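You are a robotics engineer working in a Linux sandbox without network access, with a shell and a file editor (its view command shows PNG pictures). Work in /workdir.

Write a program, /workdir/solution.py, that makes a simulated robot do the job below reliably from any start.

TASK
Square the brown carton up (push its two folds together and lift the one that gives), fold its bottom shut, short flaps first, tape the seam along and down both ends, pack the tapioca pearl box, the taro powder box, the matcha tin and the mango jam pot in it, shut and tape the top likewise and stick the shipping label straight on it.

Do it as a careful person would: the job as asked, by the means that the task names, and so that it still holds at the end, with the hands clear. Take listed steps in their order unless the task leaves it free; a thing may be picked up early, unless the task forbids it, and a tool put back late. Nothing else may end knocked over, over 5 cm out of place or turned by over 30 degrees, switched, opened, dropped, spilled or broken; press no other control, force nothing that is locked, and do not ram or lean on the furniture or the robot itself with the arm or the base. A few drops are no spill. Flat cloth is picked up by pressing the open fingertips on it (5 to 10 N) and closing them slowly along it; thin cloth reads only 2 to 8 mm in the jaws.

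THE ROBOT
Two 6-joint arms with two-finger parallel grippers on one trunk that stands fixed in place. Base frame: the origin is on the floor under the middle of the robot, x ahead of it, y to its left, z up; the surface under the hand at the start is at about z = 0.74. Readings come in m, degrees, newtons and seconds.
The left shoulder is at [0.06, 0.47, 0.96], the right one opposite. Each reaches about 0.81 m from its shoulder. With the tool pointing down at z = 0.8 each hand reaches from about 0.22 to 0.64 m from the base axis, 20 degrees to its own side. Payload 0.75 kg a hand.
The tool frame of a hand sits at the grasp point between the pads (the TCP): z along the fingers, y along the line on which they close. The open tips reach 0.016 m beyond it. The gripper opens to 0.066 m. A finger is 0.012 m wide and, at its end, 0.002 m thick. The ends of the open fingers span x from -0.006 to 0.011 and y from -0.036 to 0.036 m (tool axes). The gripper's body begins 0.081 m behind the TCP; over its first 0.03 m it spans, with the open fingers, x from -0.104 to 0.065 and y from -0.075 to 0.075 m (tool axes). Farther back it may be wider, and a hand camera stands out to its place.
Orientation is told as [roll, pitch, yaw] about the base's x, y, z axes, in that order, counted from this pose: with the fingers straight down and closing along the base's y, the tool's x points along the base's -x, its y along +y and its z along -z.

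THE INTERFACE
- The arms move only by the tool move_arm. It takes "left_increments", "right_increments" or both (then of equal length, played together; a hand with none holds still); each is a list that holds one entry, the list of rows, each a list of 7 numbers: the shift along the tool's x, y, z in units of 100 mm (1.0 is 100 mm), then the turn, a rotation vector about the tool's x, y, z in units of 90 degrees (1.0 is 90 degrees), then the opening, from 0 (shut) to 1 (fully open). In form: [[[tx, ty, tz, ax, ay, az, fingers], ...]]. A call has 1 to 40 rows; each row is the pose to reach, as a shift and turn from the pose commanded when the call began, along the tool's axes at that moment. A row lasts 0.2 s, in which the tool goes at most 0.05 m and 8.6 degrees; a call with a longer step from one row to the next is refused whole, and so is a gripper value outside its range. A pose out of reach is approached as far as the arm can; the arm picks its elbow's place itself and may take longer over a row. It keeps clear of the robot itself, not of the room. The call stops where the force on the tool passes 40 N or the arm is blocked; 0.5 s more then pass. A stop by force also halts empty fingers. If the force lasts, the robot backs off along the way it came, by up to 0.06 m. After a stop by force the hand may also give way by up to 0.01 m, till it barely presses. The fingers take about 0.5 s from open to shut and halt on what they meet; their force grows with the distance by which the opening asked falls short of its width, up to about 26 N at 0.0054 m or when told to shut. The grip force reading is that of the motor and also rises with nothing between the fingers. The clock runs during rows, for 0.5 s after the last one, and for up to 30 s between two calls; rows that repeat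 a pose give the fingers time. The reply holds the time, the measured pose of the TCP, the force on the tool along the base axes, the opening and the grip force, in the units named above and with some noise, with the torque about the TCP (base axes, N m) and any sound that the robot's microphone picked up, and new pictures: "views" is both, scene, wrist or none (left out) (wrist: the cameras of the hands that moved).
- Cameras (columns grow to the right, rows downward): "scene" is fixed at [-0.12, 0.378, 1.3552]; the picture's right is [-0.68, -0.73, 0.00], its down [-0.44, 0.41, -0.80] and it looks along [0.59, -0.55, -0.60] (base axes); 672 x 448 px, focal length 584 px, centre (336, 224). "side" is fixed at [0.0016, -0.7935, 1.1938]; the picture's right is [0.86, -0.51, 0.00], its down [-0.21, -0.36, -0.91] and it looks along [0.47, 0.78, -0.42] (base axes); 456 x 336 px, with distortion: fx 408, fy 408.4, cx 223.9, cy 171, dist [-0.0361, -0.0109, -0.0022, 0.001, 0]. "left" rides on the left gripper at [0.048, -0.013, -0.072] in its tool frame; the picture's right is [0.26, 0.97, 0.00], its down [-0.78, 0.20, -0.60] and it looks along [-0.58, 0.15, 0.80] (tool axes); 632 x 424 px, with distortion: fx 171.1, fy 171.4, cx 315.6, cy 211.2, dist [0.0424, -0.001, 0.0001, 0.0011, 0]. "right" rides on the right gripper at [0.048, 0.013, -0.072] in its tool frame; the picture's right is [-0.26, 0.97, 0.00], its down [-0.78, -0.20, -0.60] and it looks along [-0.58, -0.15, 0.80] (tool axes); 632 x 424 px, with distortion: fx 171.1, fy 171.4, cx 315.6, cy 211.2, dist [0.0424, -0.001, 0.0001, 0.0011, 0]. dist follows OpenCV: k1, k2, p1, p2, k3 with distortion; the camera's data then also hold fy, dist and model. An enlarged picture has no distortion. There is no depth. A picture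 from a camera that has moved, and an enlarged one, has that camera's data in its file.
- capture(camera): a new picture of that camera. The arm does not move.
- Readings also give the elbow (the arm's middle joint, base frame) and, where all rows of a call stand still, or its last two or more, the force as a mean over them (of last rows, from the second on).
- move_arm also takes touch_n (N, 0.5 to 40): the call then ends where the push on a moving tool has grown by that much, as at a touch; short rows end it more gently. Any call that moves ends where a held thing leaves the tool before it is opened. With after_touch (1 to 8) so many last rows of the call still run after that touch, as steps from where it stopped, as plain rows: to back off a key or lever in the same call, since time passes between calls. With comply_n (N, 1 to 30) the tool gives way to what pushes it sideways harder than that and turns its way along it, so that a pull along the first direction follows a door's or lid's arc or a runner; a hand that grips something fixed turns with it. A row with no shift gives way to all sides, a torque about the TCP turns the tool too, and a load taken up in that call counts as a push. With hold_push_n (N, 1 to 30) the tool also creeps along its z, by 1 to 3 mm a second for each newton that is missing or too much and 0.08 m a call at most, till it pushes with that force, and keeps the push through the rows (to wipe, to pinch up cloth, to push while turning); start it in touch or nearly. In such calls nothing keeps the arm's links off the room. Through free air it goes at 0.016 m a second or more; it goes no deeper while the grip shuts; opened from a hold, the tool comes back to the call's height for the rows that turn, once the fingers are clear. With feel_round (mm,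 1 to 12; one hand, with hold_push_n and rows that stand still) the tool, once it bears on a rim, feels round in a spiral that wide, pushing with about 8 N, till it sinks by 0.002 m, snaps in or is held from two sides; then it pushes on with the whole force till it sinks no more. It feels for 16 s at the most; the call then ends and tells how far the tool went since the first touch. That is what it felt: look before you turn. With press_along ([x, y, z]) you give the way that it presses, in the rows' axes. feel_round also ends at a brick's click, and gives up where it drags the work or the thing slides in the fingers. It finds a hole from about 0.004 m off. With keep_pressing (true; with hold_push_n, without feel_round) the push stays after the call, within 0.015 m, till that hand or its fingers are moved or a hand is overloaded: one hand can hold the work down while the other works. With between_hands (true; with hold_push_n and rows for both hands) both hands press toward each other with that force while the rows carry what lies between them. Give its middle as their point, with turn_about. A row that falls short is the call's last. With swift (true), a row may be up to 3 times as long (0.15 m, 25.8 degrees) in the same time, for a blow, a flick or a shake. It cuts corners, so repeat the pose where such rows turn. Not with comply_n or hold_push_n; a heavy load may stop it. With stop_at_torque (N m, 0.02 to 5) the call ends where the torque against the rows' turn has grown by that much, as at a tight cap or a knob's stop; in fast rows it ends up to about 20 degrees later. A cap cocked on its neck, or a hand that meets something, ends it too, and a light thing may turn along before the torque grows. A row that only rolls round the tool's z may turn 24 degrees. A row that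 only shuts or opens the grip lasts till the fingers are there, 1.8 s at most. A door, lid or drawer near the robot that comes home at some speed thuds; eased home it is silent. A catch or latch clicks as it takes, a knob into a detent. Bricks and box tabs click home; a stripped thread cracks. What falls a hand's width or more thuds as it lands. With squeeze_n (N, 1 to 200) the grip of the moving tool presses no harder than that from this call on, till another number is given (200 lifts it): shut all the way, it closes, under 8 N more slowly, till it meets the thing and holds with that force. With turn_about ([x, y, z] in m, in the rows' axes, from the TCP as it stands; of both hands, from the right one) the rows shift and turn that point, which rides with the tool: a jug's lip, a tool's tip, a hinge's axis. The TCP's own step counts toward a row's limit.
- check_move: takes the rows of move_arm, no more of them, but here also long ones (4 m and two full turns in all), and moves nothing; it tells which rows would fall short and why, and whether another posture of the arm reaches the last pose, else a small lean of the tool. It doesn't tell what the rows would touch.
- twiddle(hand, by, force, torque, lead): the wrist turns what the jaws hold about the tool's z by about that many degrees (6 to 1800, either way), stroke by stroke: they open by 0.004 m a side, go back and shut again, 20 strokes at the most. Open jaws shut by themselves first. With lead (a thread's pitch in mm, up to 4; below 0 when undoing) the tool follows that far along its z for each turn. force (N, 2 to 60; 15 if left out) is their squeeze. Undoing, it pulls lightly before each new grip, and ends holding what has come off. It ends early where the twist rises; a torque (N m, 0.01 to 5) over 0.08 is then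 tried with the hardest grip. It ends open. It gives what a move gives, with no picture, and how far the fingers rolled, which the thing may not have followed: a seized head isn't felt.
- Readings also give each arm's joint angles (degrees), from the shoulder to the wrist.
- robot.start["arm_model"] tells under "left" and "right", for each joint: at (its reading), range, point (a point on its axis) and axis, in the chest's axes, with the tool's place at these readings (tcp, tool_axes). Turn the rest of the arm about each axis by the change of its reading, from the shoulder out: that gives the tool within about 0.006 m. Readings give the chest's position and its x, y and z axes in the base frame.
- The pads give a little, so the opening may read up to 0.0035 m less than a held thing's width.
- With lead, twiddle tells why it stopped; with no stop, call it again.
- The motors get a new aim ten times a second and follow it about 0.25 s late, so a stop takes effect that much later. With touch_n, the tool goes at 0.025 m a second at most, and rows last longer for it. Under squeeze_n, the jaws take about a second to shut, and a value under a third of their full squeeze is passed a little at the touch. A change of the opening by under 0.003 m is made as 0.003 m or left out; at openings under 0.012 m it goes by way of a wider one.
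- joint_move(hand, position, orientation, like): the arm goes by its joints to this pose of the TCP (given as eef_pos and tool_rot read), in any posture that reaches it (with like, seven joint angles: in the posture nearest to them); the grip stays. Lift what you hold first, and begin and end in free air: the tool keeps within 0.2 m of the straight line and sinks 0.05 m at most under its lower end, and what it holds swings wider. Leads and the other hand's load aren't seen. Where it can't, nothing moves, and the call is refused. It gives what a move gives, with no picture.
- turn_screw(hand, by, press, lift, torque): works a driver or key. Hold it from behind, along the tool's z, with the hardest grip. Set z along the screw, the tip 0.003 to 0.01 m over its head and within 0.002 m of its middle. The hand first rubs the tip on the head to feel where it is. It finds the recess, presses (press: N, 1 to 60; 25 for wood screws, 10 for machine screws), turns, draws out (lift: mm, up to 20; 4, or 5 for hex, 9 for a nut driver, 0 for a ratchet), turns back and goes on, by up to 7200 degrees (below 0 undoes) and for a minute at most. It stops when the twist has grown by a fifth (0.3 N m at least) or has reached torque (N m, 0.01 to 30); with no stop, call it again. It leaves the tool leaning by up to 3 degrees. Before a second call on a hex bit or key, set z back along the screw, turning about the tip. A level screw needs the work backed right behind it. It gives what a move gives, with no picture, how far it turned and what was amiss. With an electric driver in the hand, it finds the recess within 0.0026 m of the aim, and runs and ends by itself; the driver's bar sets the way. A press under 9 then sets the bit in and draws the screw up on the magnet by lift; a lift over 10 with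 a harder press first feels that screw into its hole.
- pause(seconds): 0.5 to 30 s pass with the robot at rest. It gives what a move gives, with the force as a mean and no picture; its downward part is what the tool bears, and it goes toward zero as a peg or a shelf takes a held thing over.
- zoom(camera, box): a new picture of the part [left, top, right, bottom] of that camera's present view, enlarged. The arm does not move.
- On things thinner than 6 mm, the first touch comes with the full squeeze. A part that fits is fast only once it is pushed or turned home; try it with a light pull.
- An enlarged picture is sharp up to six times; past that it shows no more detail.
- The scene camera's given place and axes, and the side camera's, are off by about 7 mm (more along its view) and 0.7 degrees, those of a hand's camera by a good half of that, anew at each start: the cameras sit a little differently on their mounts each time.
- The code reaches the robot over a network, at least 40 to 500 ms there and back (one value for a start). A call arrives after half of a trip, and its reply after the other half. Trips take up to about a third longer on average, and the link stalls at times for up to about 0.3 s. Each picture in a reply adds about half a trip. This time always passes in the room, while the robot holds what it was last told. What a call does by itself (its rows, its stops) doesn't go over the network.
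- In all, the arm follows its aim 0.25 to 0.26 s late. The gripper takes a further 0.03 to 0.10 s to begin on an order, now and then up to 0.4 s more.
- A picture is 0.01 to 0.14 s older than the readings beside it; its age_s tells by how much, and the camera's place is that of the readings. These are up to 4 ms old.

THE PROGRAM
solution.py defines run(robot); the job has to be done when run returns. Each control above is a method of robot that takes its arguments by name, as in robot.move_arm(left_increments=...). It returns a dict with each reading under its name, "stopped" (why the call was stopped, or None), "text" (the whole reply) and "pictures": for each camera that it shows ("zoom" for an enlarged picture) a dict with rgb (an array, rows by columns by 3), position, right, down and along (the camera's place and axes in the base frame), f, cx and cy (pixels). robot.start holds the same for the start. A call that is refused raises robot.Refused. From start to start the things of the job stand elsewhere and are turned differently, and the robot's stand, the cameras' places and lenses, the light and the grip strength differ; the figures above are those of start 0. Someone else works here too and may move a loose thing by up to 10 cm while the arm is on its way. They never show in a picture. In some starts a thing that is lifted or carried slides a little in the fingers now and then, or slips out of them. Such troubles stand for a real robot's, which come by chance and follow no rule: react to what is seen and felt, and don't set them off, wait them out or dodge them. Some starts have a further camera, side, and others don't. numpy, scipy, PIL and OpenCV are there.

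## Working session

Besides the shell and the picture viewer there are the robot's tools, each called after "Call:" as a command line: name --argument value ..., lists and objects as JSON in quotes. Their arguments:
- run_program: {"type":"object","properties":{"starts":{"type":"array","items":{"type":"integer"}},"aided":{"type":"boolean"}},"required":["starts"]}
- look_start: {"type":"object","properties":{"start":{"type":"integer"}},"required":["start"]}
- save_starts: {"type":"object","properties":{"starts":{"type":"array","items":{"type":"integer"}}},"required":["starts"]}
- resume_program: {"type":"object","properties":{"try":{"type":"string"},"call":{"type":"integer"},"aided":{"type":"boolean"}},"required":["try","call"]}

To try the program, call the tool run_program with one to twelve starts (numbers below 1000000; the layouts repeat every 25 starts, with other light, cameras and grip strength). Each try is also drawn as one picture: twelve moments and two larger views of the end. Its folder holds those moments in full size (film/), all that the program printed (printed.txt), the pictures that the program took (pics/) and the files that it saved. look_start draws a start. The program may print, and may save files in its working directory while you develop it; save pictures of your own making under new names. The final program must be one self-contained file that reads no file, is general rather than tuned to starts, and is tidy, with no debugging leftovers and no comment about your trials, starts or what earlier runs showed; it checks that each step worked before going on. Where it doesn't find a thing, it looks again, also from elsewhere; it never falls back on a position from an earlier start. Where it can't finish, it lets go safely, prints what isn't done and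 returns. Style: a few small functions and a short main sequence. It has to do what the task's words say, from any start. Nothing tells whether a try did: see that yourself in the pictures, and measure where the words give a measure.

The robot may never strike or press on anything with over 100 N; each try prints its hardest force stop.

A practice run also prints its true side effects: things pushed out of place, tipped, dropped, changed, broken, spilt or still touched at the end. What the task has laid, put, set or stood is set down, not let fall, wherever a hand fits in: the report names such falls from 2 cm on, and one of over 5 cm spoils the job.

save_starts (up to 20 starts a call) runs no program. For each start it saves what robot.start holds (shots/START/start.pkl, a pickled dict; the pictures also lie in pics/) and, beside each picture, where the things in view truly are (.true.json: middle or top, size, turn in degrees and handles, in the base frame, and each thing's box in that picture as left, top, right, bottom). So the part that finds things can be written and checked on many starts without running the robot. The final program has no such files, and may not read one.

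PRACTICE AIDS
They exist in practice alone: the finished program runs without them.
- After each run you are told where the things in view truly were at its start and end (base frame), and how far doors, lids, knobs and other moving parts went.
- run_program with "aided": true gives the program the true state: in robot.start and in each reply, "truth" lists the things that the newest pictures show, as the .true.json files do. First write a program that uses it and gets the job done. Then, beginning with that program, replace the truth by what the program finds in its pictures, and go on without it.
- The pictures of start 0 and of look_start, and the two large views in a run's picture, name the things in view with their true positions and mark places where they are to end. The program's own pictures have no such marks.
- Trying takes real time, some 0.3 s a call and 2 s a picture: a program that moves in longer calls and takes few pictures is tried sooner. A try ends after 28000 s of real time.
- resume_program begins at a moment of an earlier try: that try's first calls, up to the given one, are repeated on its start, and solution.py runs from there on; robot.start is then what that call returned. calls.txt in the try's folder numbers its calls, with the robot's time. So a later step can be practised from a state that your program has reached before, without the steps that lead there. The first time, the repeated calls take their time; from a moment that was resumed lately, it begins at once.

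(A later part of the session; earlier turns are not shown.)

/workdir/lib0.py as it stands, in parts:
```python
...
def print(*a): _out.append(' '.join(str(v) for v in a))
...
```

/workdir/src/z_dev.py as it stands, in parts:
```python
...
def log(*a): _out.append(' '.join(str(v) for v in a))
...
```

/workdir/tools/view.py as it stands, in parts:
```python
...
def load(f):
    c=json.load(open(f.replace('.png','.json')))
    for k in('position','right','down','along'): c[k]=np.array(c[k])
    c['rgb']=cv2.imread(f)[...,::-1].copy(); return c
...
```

```bash
cd /workdir && cat src/d_square.py src/e_flaps.py src/z_dev.py
```

```text
# ---------------------------------------------------------------- squaring and turning the carton

def pin_pose(flat, along, inward=0.0, height=0.007):
    """The left fingertips on the narrow ledge that the lowest flap shows. A flat carton's x points away."""
    return flat.pose(vec(inward - HEIGHT / 2 - FLAP + 0.002, along, height), tool(-25, 48, 55), 0)


def fold_pose(flat, across, angle=0, gap=0.001, height=0.003):
    """The right fingertips at the right fold, which has risen by this angle."""
    reach = WIDTH - 0.02 * np.clip((angle - 15) / 30, 0, 1)
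    a = np.radians(angle)
    return flat.pose(vec(across, -LENGTH / 2 - WIDTH * np.cos(a) - gap, height + reach * np.sin(a)), tool(90, 15), 1)


def open_sleeve(rig, flat, along, across):
    """The left hand keeps the left fold in place; the right one pushes the other toward it and lifts it."""
    left, right = rig.left, rig.right
    rig.travel(right, *fold_pose(flat, across, gap=0.012, height=0.1))
    rig.travel(left, *pin_pose(flat, along, height=0.07))
    rig.move({left: [pin_pose(flat, along, -0.005)]}, step=0.01)
    rig.move({left: [pin_pose(flat, along, 0.004)]}, step=0.002)
    left.push = -18 * Z
    rig.move({left: [pin_pose(flat, along, 0.004, 0.005)]})
    rig.move({right: [fold_pose(flat, across, gap=0.012)]}, step=0.012)
    rig.move({right: [fold_pose(flat, across)]}, step=0.004)
    for angle in (0, 10, 20, 30, 45, 60, 75, 90, 105):
        right.push = flat.axes @ Y * 11 * np.clip((65 - angle) / 40, 0, 1)
        rig.move({right: [fold_pose(flat, across, angle)]}, step=0.008)
    rig.call('pause', seconds=15)
    rig.move({right: [fold_pose(flat, across, angle) for angle in range(95, 44, -10)]
              + [fold_pose(flat, across, 45, 0.02, 0.05)]}, step=0.012)
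    left.push = 0 * Z
    rig.move({left: [pin_pose(flat, along, height=0.015), pin_pose(flat, along, -0.01, 0.12)]})


def stand_up(rig, lying, edge, depth, goal):
    """Pinch the upper flap of a lying carton and stand the carton up with that flap on top.

    edge: where to take the flap; depth: from there to the carton's far end; goal: that point's place at the
    end, with x pointing out of the carton.
    """
    arm, rot, bite = rig.right, tool(22, 90, -90), 0.04
    rig.travel(arm, *lying.pose(edge - 0.03 * rot[:, 2], rot, 1))
    rig.move({arm: [lying.pose(edge + bite * X, rot)]}, step=0.012)
    rig.go(arm, grip=0)
    if not 0.0012 < arm.width < 0.008:
        raise Failed('the flap is not in the fingers')
    depth -= bite
    path = []
    for angle in range(0, 91, 10):
        s, c = np.sin(np.radians(angle)), np.cos(np.radians(angle))
        tips = lying.at(*(edge + bite * X))
        tips += (vec(0.25 + edge[2], goal.centre[1], 0) - tips) * (1 - c)
        tips[2] = TABLE + depth * s + edge[2] * c + 0.02 + 0.04 * s
        path.append(Place(tips, lying.yaw).pose(0 * Z, turn(Y, angle) @ rot))
    for t in np.arange(1, 7) / 6:
        place = Place(tips + (goal.at(0, 0, depth + 0.06) - tips) * t, lying.yaw + (goal.yaw - lying.yaw) * t)
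        path.append(place.pose(0 * Z, turn(Y, 90) @ rot))
    rig.move({arm: path}, step=0.015)
    rig.go(arm, arm.aim[0] - 0.06 * Z, step=0.01)


def overbend(rig, rim, angle):
    """The walls spring back: with a long flap in each hand, bend them well past square, in the air."""
    left, right = rig.left, rig.right

    def slant(angle):
        return level(angle) * (WIDTH + CARD) / 2

    def pinch(height):
        return rim.pose(slant(angle) + vec(-0.07, 0, height), tool(0, 40), 1)

    rig.travel(left, *pinch(FLAP + 0.03))
    rig.move({left: [pinch(FLAP - 0.035)]}, step=0.012)
    rig.go(left, grip=0)
    if not 0.0012 < left.width < 0.008:
        raise Failed('the flap is not in the fingers')
    held = {left: left.aim[0], right: right.aim[0]}

    def bend(angles, height):
        rig.move({arm: [(held[arm] + side * rim.axes @ (slant(a) - slant(angle)) + height * Z, None, None)
                        for a in angles] for arm, side in ((left, 1), (right, -1))}, step=0.012)

    bend([angle], 0.06)
    bend(np.linspace(angle, 148, 10), 0.06)
    rig.call('pause', seconds=15)
    bend(np.linspace(148, 89, 8), 0.06)
    bend([89], 0)
    rig.move({arm: [(None, None, 0.6)] for arm in held})
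    rig.move({arm: [(arm.aim[0] + 0.07 * Z, None, None)] for arm in held})


def clamp(rig, middle, tilt, force=0, gap=0.0, roll=0, go=True):
    """Both hands on the long walls. Tilted fingertips reach further, but slide on the card."""
    poses = {}
    for arm, side in ((rig.left, 1), (rig.right, -1)):
        rot = turn(Y, roll - 22 * side) @ tool(-90 * side, 90 - tilt)
        out = WIDTH / 2 + CARD + gap + 0.005 * np.sin(np.radians(tilt))
        poses[arm] = middle.pose(side * out * Y, rot, 1)
        arm.push = middle.axes @ Y * -side * force
    if go:
        rig.move({arm: [pose] for arm, pose in poses.items()}, step=0.012)
    return poses


def shove(rig, start, goal, tilt=42):
    """Slide the carton over the table between both hands, which end at this tilt and stay on it."""
    for arm, pose in clamp(rig, start, 42, gap=0.025, go=False).items():
        rig.travel(arm, *pose)
    clamp(rig, start, 42)
    for t in np.linspace(0, 1, 6):
        place = Place(start.centre + (goal.centre - start.centre) * t, start.yaw + (goal.yaw - start.yaw) * t)
        clamp(rig, place, 42 + (tilt - 42) * t * t, force=8)


def tip_over(rig, rim):
    """Lay the carton, which stands bottom up, on its far end. Gives its place."""
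    start = Place(rim.at(-0.01, 0, -0.05), rim.yaw)
    middle = Place((0.37, -0.17, start.centre[2]), -10)
    shove(rig, start, middle, tilt=4)
    for roll in range(0, 91, 15):
        a = np.radians(roll)
        height = 0.14 * np.cos(a) + 0.1335 * np.sin(a)
        place = Place(middle.at(0.03 * roll / 90, 0, height - 0.14 + 0.02), middle.yaw)
        clamp(rig, place, 4, force=10, roll=roll)
    place = Place(place.at(0, 0, -0.021), place.yaw)
    for force, gap in ((10, 0), (0, 0), (0, 0.03)):
        clamp(rig, place, 4, force, gap, roll=90)
    return place


# ---------------------------------------------------------------- the carton's flaps

def fold_short_flap(rig, rim, end):
    """Pinch the flap and turn it, which can't skew the carton; then crease it with one finger."""
    arm, upright = rig.right, tool(90, 29)
    hinge = vec(end * LENGTH / 2, 0.03, -CARD)

    def bend(angle):
        return turn(Y, -end * angle)

    def pinch(angle, reach=0.056):
        return rim.pose(hinge + bend(angle) @ vec(end * CARD / 2, 0, reach), bend(angle) @ upright)

    def press(angle, lean=0, width=0.048):
        tips = hinge + bend(angle) @ vec(end * CARD, 0, 0.056) - bend(lean) @ X * end * width / 2
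        return rim.pose(tips, bend(lean) @ upright, width / OPEN)

    rig.travel(arm, *pinch(0, 0.11)[:2], 1)
    rig.move({arm: [pinch(0)]}, step=0.012)
    rig.go(arm, grip=0)
    rig.move({arm: [pinch(angle) for angle in range(8, 57, 8)]}, step=0.015)
    arm.push = rim.axes @ bend(60) @ X * -end * 4
    rig.move({arm: [pinch(57)] + [press(56 + 18 * t ** 0.7, 56 * (1 - t), 0.01 + 0.038 * min(1, 1.3 * t))
                                  for t in np.arange(1, 13) / 12]})
    arm.push = -5 * Z
    rig.move({arm: [press(angle) for angle in range(84, 139, 9)]}, step=0.012)
    rig.call('pause', seconds=12)
    arm.push = 0 * Z
    rig.move({arm: [press(angle) for angle in range(124, 67, -14)]})
    rig.go(arm, arm.aim[0] + 0.1 * Z)


def fold_short_flaps(rig, rim):
    """The left hand bears on the edge of a long flap, so that the carton stays where it is."""
    pos, rot, _ = rim.pose(vec(0, 0.064, FLAP + 0.0065), tool(-80, 85))
    rig.travel(rig.left, pos + 0.03 * Z, rot, 1)
    rig.go(rig.left, pos, step=0.01)
    rig.left.push = -14 * Z
    rig.go(rig.left)
    for end in (-1, 1):
        fold_short_flap(rig, rim, end)
    rig.left.push = 0 * Z
    rig.go(rig.left, pos + 0.03 * Z)


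def on_flap(side, angle, gap=CARD, reach=0.06):
    """A point on the outside of the left (1) or right (-1) long flap."""
    return side * WIDTH / 2 * Y + turn(X, side * angle) @ vec(0, side * gap, reach)


def beside(rim, side, *point, **options):
    rot, grip = (tool(-68, 74), 0) if side > 0 else (tool(90, 25), 1)
    return rim.pose(on_flap(side, *point, **options), rot, grip)


def push_long_flap(rig, rim, arm, side):
    """One hand folds the flap while the other takes up its push."""
    other = rig.other(arm)
    for angle in (0, 20, 40, 60, 80, 88):
        push = turn(X, side * angle) @ Y * -side * 7.5 * (angle > 0)
        arm.push, other.push = rim.axes @ push, rim.axes @ Y * -push[1]
        rig.move({arm: [beside(rim, side, angle)], other: [(None, None, None)]}, step=0.008)
    other.push = 0 * Z


def fold_long_flaps(rig, rim):
    """Ends with the left hand holding both flaps shut."""
    left, right = rig.left, rig.right

    def wedge(height, grip):
        return rim.pose(vec(0, -0.008, height), tool(90, 6), grip)

    def astride(angle, gap=CARD):
        rot = tool(-40, 40)
        return rim.pose(on_flap(1, angle, gap) - 0.05 * X - OPEN / 2 * rot[:, 1], rot, 1)

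    # The short flaps would jam the first long one: the right fingers spread between them and hold them down.
    rig.travel(left, *beside(rim, 1, 0, 0.03))
    rig.travel(right, *wedge(0.11, 0.5))
    rig.move({right: [wedge(-0.006, 0.5)]}, step=0.015)
    rig.go(right, grip=1)
    rig.move({right: [wedge(-0.02, 1)]}, step=0.005)
    push_long_flap(rig, rim, left, 1)
    rig.go(right, grip=0.5)
    rig.move({right: [wedge(0.11, 0.5)]})
    rig.travel(right, *beside(rim, -1, 0, 0.03))
    left.push = 0 * Z
    rig.move({left: [beside(rim, 1, *point) for point in
                     ((75,), (60,), (45,), (20, 0.01), (0, 0.02, 0.02), (0, 0.015, -0.012), (0, 0.005, -0.012))]})
    push_long_flap(rig, rim, right, -1)
    right.push = -12 * Z
    rig.move({left: [beside(rim, 1, 0, 0.03, -0.012), beside(rim, 1, 0, 0.025, 0.05), astride(40, 0.02)],
              right: [beside(rim, -1, 90)] * 3})
    left.push = -6 * Z
    rig.move({left: [astride(angle) for angle in range(50, 91, 10)]}, step=0.01)
    left.push, right.push = -18 * Z, 0 * Z
    rig.go(left)
    rig.move({right: [beside(rim, -1, 90, 0.05, 0.01)]})


# ---- DEV
import pickle, traceback, os
np.set_printoptions(precision=4, suppress=True, linewidth=200)
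LOG=[]; _out=[]; TRUTH={}; STATES={}
def log(*a): _out.append(' '.join(str(v) for v in a))
_call=Rig.call
def _note(r):
    for t in r.get('truth') or []: TRUTH[t['name'].replace('brown carton ','')]=t
def _devcall(self,name,**k):
    r=_call(self,name,**k); _note(r); self.n=getattr(self,'n',0)+1
    LOG.append(dict(n=self.n,name=name,args=k,reply={a:b for a,b in r.items() if a!='pictures'},arms={a.side:dict(a.__dict__) for a in(self.left,self.right)},things=dict(self.things)))
    if r.get('stopped'): log(f'[{self.n}] STOP',r['stopped'][:150])
    for l in r['text'].split('\n'):
        if ':' not in l or any(w in l for w in('sound','heard','short','held','left the')):
            if name not in('zoom','capture') and l!=r.get('stopped'): log(f'[{self.n}] TEXT',l[:200])
    return r
Rig.call=_devcall
def show(rig,tag,*arms):
    for a in arms:
        p,R=a.pose()
        log(f'[{rig.n}] {tag} {a.side[0]}',np.round(p,3),'err',np.round((p-a.aim[0])*1e3).astype(int),np.round(np.degrees(rotvec(R@a.aim[1].T)),1),'F',a.force,'w',a.width,'q',np.round(a.q).astype(int))
def angles(tag="",keys=None):
    log('   ',tag,' '.join(''.join(w[0] for w in k.split())+f"={t['now']:.1f}" for k,t in sorted(TRUTH.items()) if 'now' in t and abs(t['now'])>1.6 and k not in('left wall','back wall')),'| C',TRUTH['brown carton']['centre'],TRUTH['brown carton']['yaw'],TRUTH['brown carton']['tilt'])
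def snap(rig,cam='scene'): return rig.call('capture',camera=cam)
def resume(rig,run,n):
    L=[e for e in pickle.load(open(f'/workdir/runs/{run}/log.pkl','rb')) if e['n']<=n]
    for a in(rig.left,rig.right): a.__dict__.update(L[-1]['arms'][a.side])
    rig.things=L[-1].get('things',{})
    for e in L: _note(e['reply'])
    LOG.extend(L); rig.n=n
CAL={9:dict(right=[-0.5,0.2,0.2,1.7,-0.3,-0.8],left=[0.9,0.6,-0.5,-3,0.2,3]),3:dict(right=[0,0,.7,.7,-1.5,-4.3],left=[.6,.9,-.6,-3.1,.9,.2])}
def usecal(rig,s):
    for a in(rig.left,rig.right): a.offset=np.array(CAL[s][a.side],float); a.restart()
def run(robot):
    rig=Rig(robot); rig.n=0; _note(robot.start)
    try: main(rig)
    except Exception: log(traceback.format_exc())
    finally:
        pickle.dump(LOG,open('log.pkl','wb')); open('out.txt','w').write('\n'.join(_out)+'\n')
def zoomat(rig,cam,P,half,pic=None):
    pic=pic or snap(rig,cam)['pictures'][cam]
    H,W=pic['rgb'].shape[:2]; u,v=project(pic,P); hv=half*H/W
    l=np.clip(u-half,0,W-2*half); t=np.clip(v-hv,0,H-2*hv)
    rig.call('zoom',camera=cam,box=[int(x) for x in(l,t,l+2*half,t+2*hv)]); return pic
def carton():
    c=vec(*TRUTH['brown carton']['centre']); c[2]=TABLE
    u=level(TRUTH['brown carton']['yaw']); return c,u,np.cross(Z,u)
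tip=lambda p,Rm:p-Rm[:,2]*TIP
def low(Rm,w=.034): return Rm[:,1]*(-np.sign(Rm[2,1]))*w
def frame(z,y):
    z=unit(z); y=unit(y-z*(y@z)); return np.column_stack([np.cross(y,z),y,z])
def trace(side,poses):
    out=[poses[0]]
    for a,b in zip(poses,poses[1:]): out+=[p[0] for p in between([a[:2]],[b[:2]],.03)]
    return np.array([posture(side,*p[:2]) for p in out])
def score(side,poses,verbose=True):
    t=trace(side,poses); m=min(margin(q) for q in t)
    if verbose: log('plan',side,round(m),'min',t.min(0).round(),'max',t.max(0).round(),'step',np.abs(np.diff(t,axis=0)).max(initial=0).round())
    return m
def truebox(t):
    return box(t['centre'],turn(Z,t['yaw']),t['size'])
def goods(rig):
    for k in('tapioca pearl box','taro powder box','matcha tin','mango jam pot','label feeder'):
        if k in TRUTH: rig.things[k]=[truebox(TRUTH[k])]
    rig.things['board']=[box((.85,-.1,.9),np.eye(3),(.3,.6,.4))]
def standing():
    t=TRUTH; c=(vec(*t['brown carton']['centre'])+vec(*t['back wall']['centre']))/2; c[2]=TABLE
    u=level(t['brown carton']['yaw']); return c,u
def flap(name):
    t=TRUTH[name]; c,u=standing(); h=vec(*t['pivot']); e=unit(vec(*t['axis'][:2],0)); n=np.cross(e,Z)
    if (c-h)@n<0: n=-n
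    return h,n,t['now']
def must(r):
    if r['stopped'] or 'short by' in r['text']: raise Failed('stop')
    return r
def clear(side,poses,boxes,load=(),fingers=True):
    """least clearance (mm) of the ball model to each named box"""
    out={}
    for name,bx in boxes.items():
        room=Room([bx],np.array([[9,9,9,0.]])); m=9
        for p in poses:
            w=(p[2] if len(p)>2 and p[2] is not None else 0)*OPEN
            B=balls(side,posture(side,p[0],p[1]),w,load)
            if not fingers: B=np.delete(B,range(7,13),0)
            m=min(m,room.clearance(B))
        out[name]=int(m*1000)
    return out
STRICT=[True]
_move=Rig.move
def _devmove(self,*a,**k):
    r=_move(self,*a,**k)
    return must(r) if STRICT[0] and 'touch_n' not in k else r
Rig.move=_devmove
def truerim(rig,H):
    snap(rig); c,u=standing(); rim=Place(c+H*Z,wrap(heading(u),180))
    w=max((vec(*TRUTH[k]['centre']) for k in('brown carton','back wall')),key=lambda p:p[1]); rim.centre[:2]=(w-.08675*rim.axes@Y)[:2]
    rig.things['carton']=[box(c+(H+FLAP)/2*Z,rim.axes,(.26,.18,H+FLAP))]; return rim
def true_flat(rig):
    snap(rig); t=TRUTH['brown carton']; return Place((*t['centre'][:2],TABLE),t['yaw']+90)
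def cartonpose():
    t=TRUTH; f,b,l,r=(vec(*t[k]['centre']) for k in('brown carton','back wall','left wall','right wall'))
    y=unit(f-b); x=unit(l-r); x=unit(x-y*(x@y)); return (f+b)/2,np.column_stack([x,y,np.cross(x,y)])
```

```bash
cd /workdir && cat exp/gunlib.py exp/e6.py exp/e8.py exp/e22.py exp/e23.py exp/e24.py exp/e25.py exp/e29.py; cat tools/mk.sh tools/last.sh tools/film.sh tools/dev.py tools/dry.py
```

```text
HINGE=.1865
GRASP=vec(.046,0,.001); GR=tool(0,42,180); ROLLER=vec(.233,-.032,0)
def gunpose(roller,a,beta):
    b=np.cross(Z,a); u=np.cos(np.radians(beta))*a-np.sin(np.radians(beta))*Z
    G=np.column_stack([u,np.cross(-b,u),-b]); return roller+G@(GRASP-ROLLER),G@GR
def ingun(p): return GR.T@(vec(*p)-GRASP)
def gunerr(rig,tag):
    snap(rig,'right'); t=TRUTH['red tape gun']; p,Rm=rig.right.pose(); G=Rm@GR.T; o=p-G@GRASP
    log('   gun',tag,'handle',np.round(G.T@(vec(*t['handles'][0])-o)*1e3),'centre',np.round(G.T@(vec(*t['centre'])-o)*1e3))
def take_gun(rig):
    R=rig.right; t=TRUTH['red tape gun']; G=turn(Z,t['yaw']); p=vec(*t['handles'][0])+G@GRASP; Rm=G@GR
    must(rig.travel(R,p+.09*Z,Rm,.65)); gunerr(rig,'before'); f0=R.force; must(rig.go(R,p,step=.012)); gunerr(rig,'at'); rig.go(R,grip=0); show(rig,'gripped',R)
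    R.weight=(3.,ingun((.11,.01,0))); nose=p+G@(vec(.24,0,-.029)-GRASP)
    tilt=lambda k:(nose+turn(G@Y,k)@(p-nose),turn(G@Y,k)@Rm,None)
    score('right',[tilt(k) for k in range(0,61,10)])
    rig.go(R,p+.09*Z,step=.012); show(rig,'lifted',R); gunerr(rig,'lifted'); rig.call('pause',seconds=5); gunerr(rig,'5s')
    R.load=[(*ingun(q[:3]),q[3]) for q in((.122,.026,0,.06),(.185,-.015,0,.035),(.222,-.025,0,.033),(-.045,0,0,.022),(0,0,0,.022))]
    R.point=ingun(ROLLER); return p,Rm
def regrasp(rig):
    """in-hand pose from the truth"""
    global GR,GRASP
    snap(rig,'right'); t=TRUTH['red tape gun']; p,Rm=rig.right.pose(); G=Rm@GR.T
    h=vec(*t['handles'][0]); d=G.T@(vec(*t['centre'])-h); k=np.degrees(np.arctan2(-d[2],d[0]))
    G=G@turn(Y,k); GR=G.T@Rm; GRASP=G.T@(p-h); log('sag',k,GRASP); R=rig.right
    R.weight=(3.,ingun((.11,.01,0))); R.point=ingun(ROLLER)
def rollerat(rig,rim,tag):
    snap(rig,'right'); t=TRUTH['red tape gun']; p,Rm=rig.right.pose(); G=Rm@GR.T
    h=vec(*t['handles'][0]); d=G.T@(vec(*t['centre'])-h); k=np.degrees(np.arctan2(-d[2],d[0])); j=np.degrees(np.arctan2(d[1],d[0]))-10.6
    r=h+G@turn(Y,k)@turn(Z,j)@ROLLER
    log('  ',tag,'roller',np.round(rim.axes.T@(r-rim.centre)*1e3),'slip',np.round(G.T@(h-p)*1e3+GRASP*1e3),round(k),round(j),'F',rig.right.force, 'w',rig.right.width)
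def roll(rig,rim,pts,push,tag,step=.008):
    R=rig.right; a=rim.axes@X; R.push=rim.axes@push; path=[]
    for x,z,beta in pts:
        p,Rm=gunpose(rim.at(x,0,z),a,beta); w=(Rm@GR.T)[:,2]
        tq=(np.cross(Rm@R.point,-R.push)+np.cross(Rm@R.weight[1],-3*Z))@w
        path.append((p,turn(w,-0*tq)@Rm,None))
    r=rig.move({R:path},step=step); rollerat(rig,rim,tag)
    P,ax,pos,rot=chain('right',R.q); tau=np.cross(pos-P[0],vec(*r['right_wrist_force']))@ax[0]+ax[0]@vec(*r['right_ft_torque'])
    _out[-1]+=' Na %.1f q2 %.0f'%(-tau/(np.cross(ax[0],pos+rot@R.point-P[0])@a),R.q[2])+" beta %.0f yaw %s"%(truebeta(rim),TRUTH["red tape gun"]["yaw"]); return r
def truebeta(rim):
    t=TRUTH['red tape gun']; d=rim.axes.T@(vec(*t['centre'])-vec(*t['handles'][0])); return np.degrees(np.arctan2(-d[2],d[0]))+10.6
def carton():
    c=vec(*TRUTH['brown carton']['centre']); c[2]=TABLE
    u=level(TRUTH['brown carton']['yaw']); return c,u,np.cross(Z,u)
tip=lambda p,Rm:p-Rm[:,2]*TIP
def main(rig):
    usecal(rig,9); L,R=rig.left,rig.right
    c,u,v=carton()
    RR=tool(0,0); m=c-.085*Y
    rig.swing(R,tip(m+.08*Z,RR),RR); rig.go(R,tip(m+.013*Z,RR),step=.012)
    R.push=-4*Z; rig.go(R,tip(m+.008*Z,RR)); show(rig,'press',R)
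    rig.go(R,tip(m+.008*Z+.08*X+.015*Y,RR),step=.01); show(rig,'drag',R); snap(rig); angles()
    R.push=0*Z; rig.go(R,tip(m+.1*Z+.08*X+.015*Y,RR)); snap(rig); angles()
    c,u,v=carton()
    RR=tool(20,47,90); lo=RR[:,1]*(-np.sign(RR[2,1]))*.034
    e=c+.09*u-.1365*v
    rig.swing(R,tip(e-.015*v+.1*Z,RR)-lo,RR)
    RL=tool(-90,35); h=c-.105*u
    rig.swing(L,tip(h+.1*Z,RL),RL); rig.go(L,tip(h+.012*Z,RL),step=.012); L.push=-12*Z; rig.go(L,tip(h+.009*Z,RL)); show(rig,'hold',L)
    rig.go(R,tip(e-.015*v+.006*Z,RR)-lo,step=.01); show(rig,'pre',R)
    w=level(20)
    for d in(0,.01,.02,.04,.06,.08,.1):
        rig.go(R,tip(e+d*w+.006*Z,RR)-lo,step=.005); show(rig,f'in{d}',R); snap(rig,'right' if d in(.01,.04) else 'scene'); angles()
    rig.go(R,tip(e-.02*w+.008*Z,RR)-lo,step=.01); snap(rig); angles()
def main(rig):
    resume(rig,'018_start9',7); L,R=rig.left,rig.right
    c,u,v=carton()
    rf=c+.29*u-.03*v
    RR=tool(heading(-u),15)
    rig.swing(R,tip(rf+.02*u+.1*Z,RR),RR)
    RL=frame(.68*v+.2*u-.7*Z,v)
    e=c+.0*u-.1345*v
    rig.go(L,grip=0)
    rig.swing(L,tip(e+.08*Z,RL),RL)
    rig.go(L,tip(e-.002*v+.007*Z,RL),step=.01); show(rig,'pre',L)
    rig.go(L,tip(e+.002*v+.007*Z,RL),step=.002)
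    L.push=-18*Z; rig.go(L,tip(e+.002*v+.005*Z,RL)); show(rig,'pin',L)
    zoomat(rig,'left',e,60); angles()
    rig.go(R,tip(rf+.02*u+.003*Z,RR),step=.012)
    rig.go(R,tip(rf+.001*u+.003*Z,RR),step=.004); R.push=-11*u; rig.go(R); show(rig,'in',R); snap(rig); angles()
    p0=R.aim[0]
    for a in(10,20,30,45,60,75,90,105):
        a_=np.radians(a); r=.17-.02*np.clip((a-15)/30,0,1); R.push=-11*u*np.clip((65-a)/40,0,1)
        rig.go(R,p0+r*np.sin(a_)*Z-.17*(1-np.cos(a_))*u,step=.008); show(rig,f'up{a}',L,R); snap(rig); angles()
    rig.go(R,R.aim[0]+.08*u,step=.008); snap(rig); angles()
    rig.call('pause',seconds=10); snap(rig); angles()
def main(rig):
    resume(rig,'028_start9',61); L,R=rig.left,rig.right; goods(rig)
    snap(rig); c,u=standing(); T=turn(Z,wrap(145-heading(u))); p,Rm=R.aim; p2=vec(.35,-.15,0)+T@((p-c)*[1,1,0])+(TABLE+.2465)*Z
    rig.go(R,p2+.02*Z,T@Rm,step=.015); rig.go(R,p2,step=.01); rig.go(R,grip=.6); rig.go(R,p2+.07*Z); angles('placed')
    rim=truerim(rig,HINGE); fold_short_flaps(rig,rim); angles('short')
    rim=truerim(rig,HINGE); fold_long_flaps(rig,rim); angles('long'); show(rig,'',L)
    rim=truerim(rig,HINGE+CARD); a=rim.axes@X
    rig.things['carton']=[box(rim.at(0,0,-.095),rim.axes,(.247,.177,.19))]
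    take_gun(rig); regrasp(rig); E=.1355
    rig.travel(R,*gunpose(rim.at(E+.03,0,-.05),a,142)); show(rig,'ready',R); rollerat(rig,rim,'ready'); zoomat(rig,'scene',rim.at(E,0,0),130)
def main(rig):
    resume(rig,'055_start9',127); L,R=rig.left,rig.right
    rim=truerim(rig,HINGE+CARD); a=rim.axes@X
    rig.things['carton']=[box(rim.at(0,0,-.095),rim.axes,(.247,.177,.19))]
    regrasp(rig); E=.1355; B=135
    go=lambda *k,**o:roll(rig,rim,*k,**o)
    P=[gunpose(rim.at(E+.02,0,.05),a,100),gunpose(rim.at(E+.02,0,-.05),a,120),gunpose(rim.at(E+.01,0,-.055),a,B)]; score('right',P)
    rig.travel(R,*P[0]); rig.move({R:[(*p,None) for p in P[1:]]}); rollerat(rig,rim,'ready')
    for f in(3,4,5,6,7):
        r=go([(E,-.06+f*.001,B)],-f*X,f'press{f}',.004)
        if 'rip' in r['text']: break
    f+=1
    go([(E,-.03,B)],-f*X+Z,'up'); go([(E,-.002,B)],-f*X+Z,'up'); zoomat(rig,'scene',rim.at(E,0,0),130)
    go([(E-.001,.01,B-5),(E-.008,.018,B-10),(E-.018,.017,B-15)],-2*X+Z,'edge')
    go([(E-.02,.012,B-15)],-2*X-6*Z,'down')
    go([(.07,.012,100)],-1.5*X-6*Z,'top'); go([(.01,.012,85)],-1.5*X-6*Z,'top'); zoomat(rig,'scene',rim.at(.06,0,0),110)
def main(rig):
    resume(rig,'057_start9',156); L,R=rig.left,rig.right
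    rim=truerim(rig,HINGE+CARD); a=rim.axes@X
    global GR,GRASP
    GR=turn(Y,-13.3)@GR; GRASP=vec(.0447,.0021,-.0012); E=.1355
    go=lambda *k,**o:roll(rig,rim,*k,**o)
    B=28
    go([(-.06,.012,65),(-.105,.012,45)],-.5*X-5*Z,'top')
    go([(-.125,.012,35)],-.5*X-4*Z,'top')
    go([(-.142,.008,B)],-1*Z,'over')
    go([(-.142,-.012,B),(-.130,-.012,B)],0*X,'level')
    go([(-E+.008,-.013,B)],5*X,'in')
    go([(-E+.008,-.035,B)],5*X-1*Z,'down');go([(-E+.008,-.058,B)],5*X-1*Z,'down'); zoomat(rig,'side',rim.at(-.1,0,0),80)
    go([(-E-.003,-.058,35)],0*X,'ease')
    for k,beta in((.008,48),(.016,58),(.026,68)):
        r=go([(-E-k,-.058,beta)],0*X,f'tilt{beta}')
        if 'snap' in r['text']: break
    else: go([(-E-.028,-.08,68)],-3*Z,'pull')
    go([(-E-.06,-.07,50)],0*X,'off')
    rig.go(R,R.aim[0]+.15*Z-.1*Y); zoomat(rig,'side',rim.at(-.1,0,0),80); angles()
def main(rig):
    resume(rig,'058_start9',188); L,R=rig.left,rig.right
    L.push=0*Z; rig.go(L,L.aim[0]+.06*Z)
    G=turn(Z,10); p=vec(.325,-.549,.769)+G@GRASP; Rm=G@GR
    rig.travel(R,p+.11*Z,Rm); rig.go(R,p+.04*Z,step=.012); R.weight=(0,X); rig.go(R,p,step=.008)
    rig.go(R,grip=.8); rig.go(R,p+.1*Z); R.load=[]; R.point=TIP*Z; snap(rig,'right'); log(TRUTH['red tape gun'])
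    rig.things['gun']=[truebox(TRUTH['red tape gun'])]
    rim=truerim(rig,HINGE+CARD); rig.things['carton']=[box(rim.at(0,0,-.095),rim.axes,(.247,.177,.19))]
    a=Place(rim.at(0,0,-.09),rim.yaw); b=Place((.36,-.24,TABLE+.09),-20); arms={1:L,-1:R}
    for s in arms: rig.travel(arms[s],*clamp_poses(a,0,42,.03)[s])
    def go(place,roll,tilt,gap=0,force=7,**k):
        P=clamp_poses(place,roll,tilt,gap)
        for s in arms: arms[s].push=place.axes@Y*-s*force
        rig.move({arms[s]:[P[s]] for s in arms},**k)
    go(a,0,42,0,0,step=.008); angles('touch')
    for i,w in enumerate(flipway(a,b,1)):
        go(*w,step=.015)
        if i in(0,4,7,9,13,16): snap(rig); angles(i); show(rig,i,L,R)
    go(b,180,-42,0,0); go(b,180,-42,.03,0); snap(rig); angles('free'); log(TRUTH['inside'])
def main(rig):
    resume(rig,'059_start9',196); L,R=rig.left,rig.right
    rim=truerim(rig,HINGE+CARD); rig.things['carton']=[box(rim.at(0,0,-.095),rim.axes,(.247,.177,.19))]
    rig.things['gun']=[box((.417,-.517,.769),turn(Z,10),(.307,.125,.058))]
    place=tip_over(rig,rim); snap(rig); angles('tipped'); c,C=cartonpose(); log(place.centre,c,C)
    lying=Place((*c[:2],TABLE),wrap(heading(C[:,1])-90,180))
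    rig.things['carton']=[box(lying.at(-.0415,0,.1235),lying.axes,(.19,.177,.247))]
    rig.move({a:[(a.aim[0]+.1*Z+.03*s*Y,None,None)] for a,s in((L,1),(R,-1))})
    rig.travel(L,vec(.3,.15,1.1),tool(-60,20))
    P=Place((.36,-.23,TABLE),-20)
    stand_up(rig,lying,vec(-.129,0,.2452),.1825,Place(P.at(.1217,0,0),P.yaw)); snap(rig); angles('up'); show(rig,'',R)
    rig.go(R,grip=.6); rig.go(R,R.aim[0]+.07*Z); snap(rig); angles('free'); log(TRUTH['inside'])
#!/bin/bash
cd /workdir; cat src/[a-y]_*.py src/z_dev.py "$@" > solution.py; python3 -m py_compile solution.py
#!/bin/bash
# prints out.txt of the last run and makes a montage of its pictures (pattern in $3)
cd /workdir; d=$(ls -dt runs/*/ | head -1); echo $d; cat $d/out.txt
f=$(ls $d/pics/*.png | grep -v '/000_' | grep -E "${3:-.}"); [ -n "$f" ] && python3 tools/mont.py tmp/m1.png ${1:-3} ${2:-0.9} $f
#!/bin/bash
cd /workdir; d=$(ls -dt runs/*/ | head -1); echo $d; cut -c1-200 $d/out.txt 2>/dev/null
python3 tools/mont.py tmp/m1.png 4 ${1:-.5} $d/film/*.png
import sys,glob,pickle,json
src=''.join(open(f).read() for f in sorted(glob.glob('/workdir/src/[a-y]_*.py')))
exec(compile(src,'src','exec'))
np.set_printoptions(precision=3, suppress=True, linewidth=200)
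def getlog(run): return pickle.load(open(f'/workdir/runs/{run}/log.pkl','rb'))
def loadpic(f):
    c=json.load(open(f.replace('.png','.json')))
    for k in('position','right','down','along'): c[k]=np.array(c[k])
    c['rgb']=cv2.imread(f)[...,::-1].copy(); return c
exec(open('/workdir/tools/dev.py').read())
class Dry(Rig):
    """kinematics only: reports joint ranges and table clearance for each move"""
    def __init__(self,verbose=1):
        s=pickle.load(open('/workdir/shots/9/start.pkl','rb')); self.robot=None; self.verbose=verbose
        self.left,self.right=Arm('left',s),Arm('right',s); self.things={}; self.worst=[]
        for a in(self.left,self.right):
            a.trace=[]
            def adv(p,r,a=a):
                c=Arm.advance(a,p,r); a.trace.append(a.aim_q); return c
            a.advance=adv
    def call(self,name,**k):
        for a in(self.left,self.right): a.q=a.aim_q; a.width=a.grip*OPEN
        return dict(stopped=None,text='heard: rip snap')
    def move(self,paths,**k):
        import inspect
        for a in paths: a.trace=[a.aim_q]
        r=Rig.move(self,paths,**k); st=inspect.stack(); f=next(s for s in st[1:] if s.function not in('go','travel','move'))
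        for a in paths:
            t=np.array(a.trace); o=self.other(a); far=np.array([[9,9,9,0.]])
            B=[balls(a.side,q,a.width,a.load) for q in t]; nb=[np.delete(b,range(7,13),0) for b in B]
            tab=min(Room(FIXTURES,far).clearance(b) for b in nb); oth=Room([box((9,9,9),np.eye(3),(1,1,1))],balls(o.side,o.aim_q,o.width,o.load)).clearance(B[-1])
            m=min(map(margin,t)); step=np.abs(np.diff(t,axis=0)).max(initial=0)
            self.worst.append((m,tab,oth,step))
            if self.verbose>1 or self.verbose and(m<12 or tab<.015 or oth<.015 or step>20):
                print(f'{f.function}:{f.lineno} {a.side[0]} margin {m:.0f} table {tab*1e3:.0f} other {oth*1e3:.0f} step {step:.0f}',t.min(0).round().astype(int),t.max(0).round().astype(int))
        return r
```

View /workdir/start0/pics/000_scene.png

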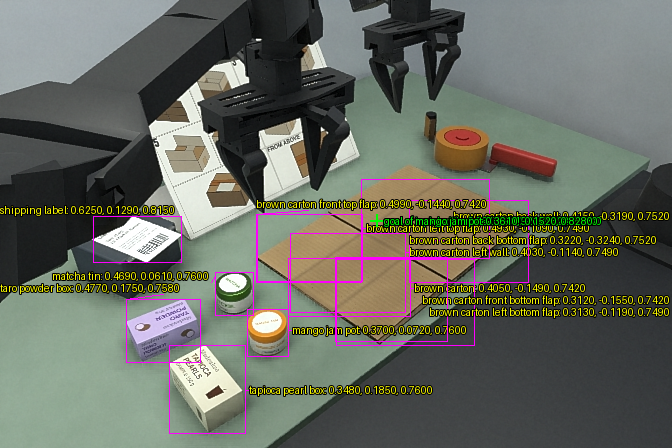

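```bash
cd /workdir && python3 -c "
import json
t=json.load(open('shots/9/pics/000_scene.true.json'))
for x in (t if isinstance(t,list) else t.get('things',t)): print(x)
" 2>&1 | cut -c1-420; ls shots/9 shots/9/pics
```

```text
{'name': 'brown carton', 'centre': [0.39, -0.105, 0.742], 'size': [0.24, 0.101, 0.004], 'yaw': -90.0, 'tilt': 0, 'foot_top_z': [0.74, 0.743]}
{'name': 'tapioca pearl box', 'centre': [0.25, 0.088, 0.76], 'size': [0.095, 0.052, 0.04], 'yaw': -162.0, 'tilt': 0, 'foot_top_z': [0.74, 0.78], 'box': [111, 155, 181, 213]}
{'name': 'brown carton inside', 'top': [0.345, -0.105, 0.828], 'size': [0.228, 0.158], 'yaw': -90.0}
{'name': 'taro powder box', 'centre': [0.399, 0.269, 0.758], 'size': [0.085, 0.05, 0.036], 'yaw': 6.0, 'tilt': 0, 'foot_top_z': [0.74, 0.776], 'box': [172, 84, 225, 126]}
{'name': 'matcha tin', 'centre': [0.445, 0.09, 0.76], 'size': [0.054, 0.054, 0.041], 'yaw': -90.0, 'tilt': 0, 'foot_top_z': [0.74, 0.781], 'box': [237, 131, 269, 166]}
{'name': 'mango jam pot', 'centre': [0.379, 0.181, 0.76], 'size': [0.054, 0.054, 0.041], 'yaw': -120.0, 'tilt': 0, 'foot_top_z': [0.74, 0.781], 'box': [186, 114, 218, 148]}
{'name': 'shipping label', 'centre': [0.555, 0.14, 0.815], 'size': [0.076, 0.114, 0.0], 'yaw': -90.0, 'tilt': 0, 'foot_top_z': [0.814, 0.816], 'box': [260, 74, 334, 112]}
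{'name': 'brown carton left bottom flap', 'centre': [0.3, -0.07, 0.749], 'handles': [[0.265, -0.097, 0.75]], 'moves': 'turns', 'axis': [0.0, -1.0, 0.03], 'pivot': [0.343, -0.07, 0.749], 'now': 0.0, 'shut_open': [90.0, 0.0], 'box': [165, 199, 250, 285]}
{'name': 'brown carton front bottom flap', 'centre': [0.296, -0.105, 0.742], 'handles': [[0.261, -0.066, 0.742]], 'moves': 'turns', 'axis': [0.0, 1.0, 0.0], 'pivot': [0.339, -0.105, 0.742], 'now': 0.0, 'shut_open': [90.0, 0.0], 'box': [163, 217, 248, 325]}
{'name': 'brown carton left wall', 'centre': [0.39, -0.07, 0.749], 'moves': 'turns', 'axis': [-1.0, 0.0, 0.0], 'pivot': [0.39, -0.155, 0.75], 'now': 2.0, 'shut_open': [90.0, 0.0], 'box': [214, 181, 307, 264]}
{'name': 'label feeder', 'centre': [0.581, 0.14, 0.777], 'size': [0.12, 0.118, 0.075], 'yaw': -90.0, 'tilt': 0, 'foot_top_z': [0.74, 0.815], 'box': [270, 67, 352, 146]}
{'name': 'brown carton back bottom flap', 'centre': [0.296, -0.275, 0.752], 'handles': [[0.261, -0.314, 0.752]], 'moves': 'turns', 'axis': [0.0, -1.0, 0.0], 'pivot': [0.339, -0.275, 0.752], 'now': 0.0, 'shut_open': [90.0, 0.0], 'box': [194, 267, 315, 424]}
{'name': 'brown carton left top flap', 'centre': [0.48, -0.07, 0.749], 'handles': [[0.515, -0.07, 0.749]], 'moves': 'turns', 'axis': [0.0, 1.0, -0.03], 'pivot': [0.437, -0.07, 0.749], 'now': 0.0, 'shut_open': [90.0, 0.0], 'box': [267, 167, 355, 243]}
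{'name': 'brown carton back wall', 'centre': [0.39, -0.275, 0.752], 'moves': 'turns', 'axis': [-1.0, 0.0, 0.0], 'pivot': [0.39, -0.395, 0.75], 'now': 178.0, 'shut_open': [90.0, 0.0], 'box': [248, 243, 387, 397]}
{'name': 'brown carton front top flap', 'centre': [0.484, -0.105, 0.742], 'handles': [[0.519, -0.105, 0.742]], 'moves': 'turns', 'axis': [0.0, -1.0, 0.0], 'pivot': [0.441, -0.105, 0.742], 'now': 0.0, 'shut_open': [90.0, 0.0], 'box': [309, 168, 357, 244]}
{'name': 'brown carton right bottom flap', 'centre': [0.3, -0.31, 0.745], 'handles': [[0.265, -0.283, 0.744]], 'moves': 'turns', 'axis': [0.0, 1.0, -0.03], 'pivot': [0.343, -0.31, 0.745], 'now': -0.0, 'shut_open': [90.0, 0.0], 'box': [256, 396, 316, 424]}
shots/9:
pics
start.pkl

shots/9/pics:
000_left.json
000_left.png
000_left.true.json
000_right.json
000_right.png
000_right.true.json
000_scene.json
000_scene.png
000_scene.true.json
000_side.json
000_side.png
000_side.true.json
```

```bash
cd /workdir && tail -5 runs/063_start9/calls.txt; cat runs/063_start9/out.txt | cut -c1-250; python3 - <<'E'
import pickle
L=pickle.load(open('runs/063_start9/log.pkl','rb')); print(L[-1]['n'])
lay=pickle.load(open('tmp/layouts.pkl','rb')); print(type(lay), len(lay))
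k=list(lay)[0] if isinstance(lay,dict) else 0
print(list(lay[k].keys()) if isinstance(lay[k],dict) else lay[k])
for i in range(25):
    d=lay[i]
    print(i,' '.join('%s(%.2f,%.2f,%d)'%(n.split()[0][:3]+n.split()[1][:1],*d[n]['centre'][:2],d[n]['yaw']) for n in('brown carton','tapioca pearl box','taro powder box','matcha tin','mango jam pot','shipping label','label feeder') if n in d))
E
```

```text
226 516.4 s move_arm
227 516.8 s capture
228 518.4 s move_arm
229 520.1 s move_arm
230 520.5 s capture
    tipped bbf=89.8 fbf=90.2 lbf=89.9 rbf=89.9 rw=89.7 | C [0.396, -0.089, 0.864] -100.0 90
[ 0.3995 -0.1752  0.8725] [ 0.382  -0.1745  0.8635] [[ 0.0003  0.1616  0.9869]
 [ 0.0058  0.9868 -0.1616]
 [-1.      0.0058 -0.0007]]
    up bbf=89.8 fbf=90.1 lbf=89.9 rbf=89.9 rw=89.7 | C [0.39, -0.147, 0.793] -20.0 90
[227]  r [ 0.472 -0.277  0.896] err [ 0  0 -1] [-0.2  0.1 -0.1] F [0.4 0.  1.4] w 0.0026 q [ 18  17 102  21  49 -65]
    free bbf=89.8 fbf=90.1 lbf=89.9 rbf=89.9 rw=89.7 | C [0.39, -0.147, 0.792] -20.0 90
{'name': 'brown carton inside', 'top': [0.36, -0.229, 0.748], 'size': [0.228, 0.158], 'yaw': -20.0}
230
<class 'dict'> 25
['brown carton', 'tapioca pearl box', 'brown carton inside', 'taro powder box', 'matcha tin', 'mango jam pot', 'shipping label', 'brown carton left wall', 'brown carton front bottom flap', 'brown carton left bottom flap', 'brown carton back wall', 'brown carton back bottom flap', 'brown carton left top flap', 'brown carton front top flap', 'brown carton right wall', 'brown carton right bottom flap', 'brown carton back top flap']
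0 broc(0.41,-0.15,-87) tapp(0.35,0.18,176) tarp(0.48,0.17,81) matt(0.47,0.06,-174) manj(0.37,0.07,-117) shil(0.62,0.13,-71)
1 broc(0.43,-0.12,-62) tapp(0.32,0.24,-9) tarp(0.35,0.10,67) matt(0.47,0.14,144) manj(0.60,0.28,63) shil(0.59,0.15,-123) labf(0.61,0.14,-123)
2 broc(0.36,-0.14,-70) tapp(0.35,0.15,42) tarp(0.22,0.11,-103) matt(0.46,0.06,-95) manj(0.29,0.32,16) shil(0.58,0.11,-108) labf(0.61,0.10,-108)
3 broc(0.44,-0.10,-90) tapp(0.31,0.12,-105) tarp(0.41,0.24,79) matt(0.44,0.14,53) manj(0.52,0.27,62) shil(0.60,0.14,-90) labf(0.63,0.14,-90)
4 broc(0.39,-0.15,-90) tapp(0.36,0.07,8) tarp(0.58,-0.03,-10) matt(0.51,0.22,-114) manj(0.29,0.17,174) shil(0.56,0.09,-90) labf(0.58,0.09,-90)
5 broc(0.41,-0.09,-77) tapp(0.30,0.17,-92) tarp(0.33,0.34,78) matt(0.39,0.10,157) manj(0.49,0.38,149) shil(0.55,0.21,-83) labf(0.57,0.21,-83)
6 broc(0.42,-0.10,-90) tapp(0.34,0.21,73) tarp(0.40,0.31,-16) matt(0.54,0.24,76) manj(0.46,0.11,127) shil(0.67,0.12,-112)
7 broc(0.39,-0.18,-71) tapp(0.31,0.07,28) tarp(0.41,0.03,-99) matt(0.34,0.17,-125) manj(0.45,0.14,55) shil(0.60,0.04,-109)
8 broc(0.52,-0.23,-94) tapp(0.45,0.03,144) tarp(0.31,0.05,-179) matt(0.62,-0.06,-35) manj(0.40,0.20,-12) shil(0.60,0.07,-69) labf(0.62,0.08,-69)
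9 broc(0.39,-0.10,-90) tapp(0.25,0.09,-162) tarp(0.40,0.27,6) matt(0.45,0.09,-90) manj(0.38,0.18,-120) shil(0.56,0.14,-90) labf(0.58,0.14,-90)
10 broc(0.47,-0.12,-90) tapp(0.54,0.06,0) tarp(0.46,0.32,-72) matt(0.56,0.18,-155) manj(0.34,0.19,-175) shil(0.65,0.18,-95)
11 broc(0.35,-0.11,-81) tapp(0.47,0.09,93) tarp(0.35,0.35,-26) matt(0.33,0.20,133) manj(0.37,0.09,-83) shil(0.58,0.17,-80) labf(0.60,0.17,-80)
12 broc(0.44,-0.20,-90) tapp(0.33,0.01,-86) tarp(0.48,0.01,-106) matt(0.44,0.14,-56) manj(0.32,0.12,134) shil(0.60,0.04,-90)
13 broc(0.47,-0.07,-79) tapp(0.33,0.27,156) tarp(0.32,0.12,-103) matt(0.43,0.18,-80) manj(0.53,0.28,70) shil(0.54,0.15,-103) labf(0.56,0.15,-103)
14 broc(0.34,-0.07,-79) tapp(0.34,0.20,-176) tarp(0.42,0.12,164) matt(0.39,0.29,3) manj(0.49,0.29,-67) shil(0.55,0.14,-93) labf(0.57,0.14,-93)
15 broc(0.43,-0.18,-73) tapp(0.55,0.23,4) tarp(0.36,0.04,128) matt(0.63,-0.08,42) manj(0.32,0.14,70) shil(0.58,0.06,-80)
16 broc(0.44,-0.10,-90) tapp(0.35,0.23,178) tarp(0.41,0.09,-107) matt(0.30,0.12,27) manj(0.48,0.25,-111) shil(0.60,0.14,-90)
17 broc(0.51,-0.15,-87) tapp(0.40,0.22,129) tarp(0.54,0.08,83) matt(0.62,0.30,153) manj(0.36,0.09,-119) shil(0.65,0.13,-66)
18 broc(0.48,-0.19,-65) tapp(0.31,0.14,133) tarp(0.34,0.01,-86) matt(0.45,0.01,104) manj(0.44,0.17,-87) shil(0.60,0.05,-74) labf(0.63,0.06,-74)
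19 broc(0.44,-0.10,-90) tapp(0.34,0.07,-75) tarp(0.45,0.10,110) matt(0.36,0.21,-53) manj(0.46,0.23,-172) shil(0.60,0.14,-90)
20 broc(0.42,-0.14,-60) tapp(0.30,0.13,-70) tarp(0.42,0.18,100) matt(0.53,0.15,130) manj(0.51,0.30,-112) shil(0.66,0.10,-80)
21 broc(0.44,-0.06,-90) tapp(0.49,0.23,38) tarp(0.48,0.34,94) matt(0.52,0.12,89) manj(0.38,0.27,-119) shil(0.60,0.19,-90)
22 broc(0.40,-0.15,-96) tapp(0.36,0.04,12) tarp(0.44,0.19,-64) matt(0.46,0.05,48) manj(0.59,0.24,141) shil(0.60,0.04,-107) labf(0.62,0.03,-107)
23 broc(0.42,-0.14,-77) tapp(0.38,0.08,-114) tarp(0.37,0.22,95) matt(0.48,0.10,-141) manj(0.49,0.21,-33) shil(0.62,0.13,-66) labf(0.64,0.14,-66)
24 broc(0.44,-0.20,-90) tapp(0.33,-0.01,-105) tarp(0.45,0.19,58) matt(0.44,0.04,-176) manj(0.63,-0.09,-115) shil(0.60,0.04,-90)
```

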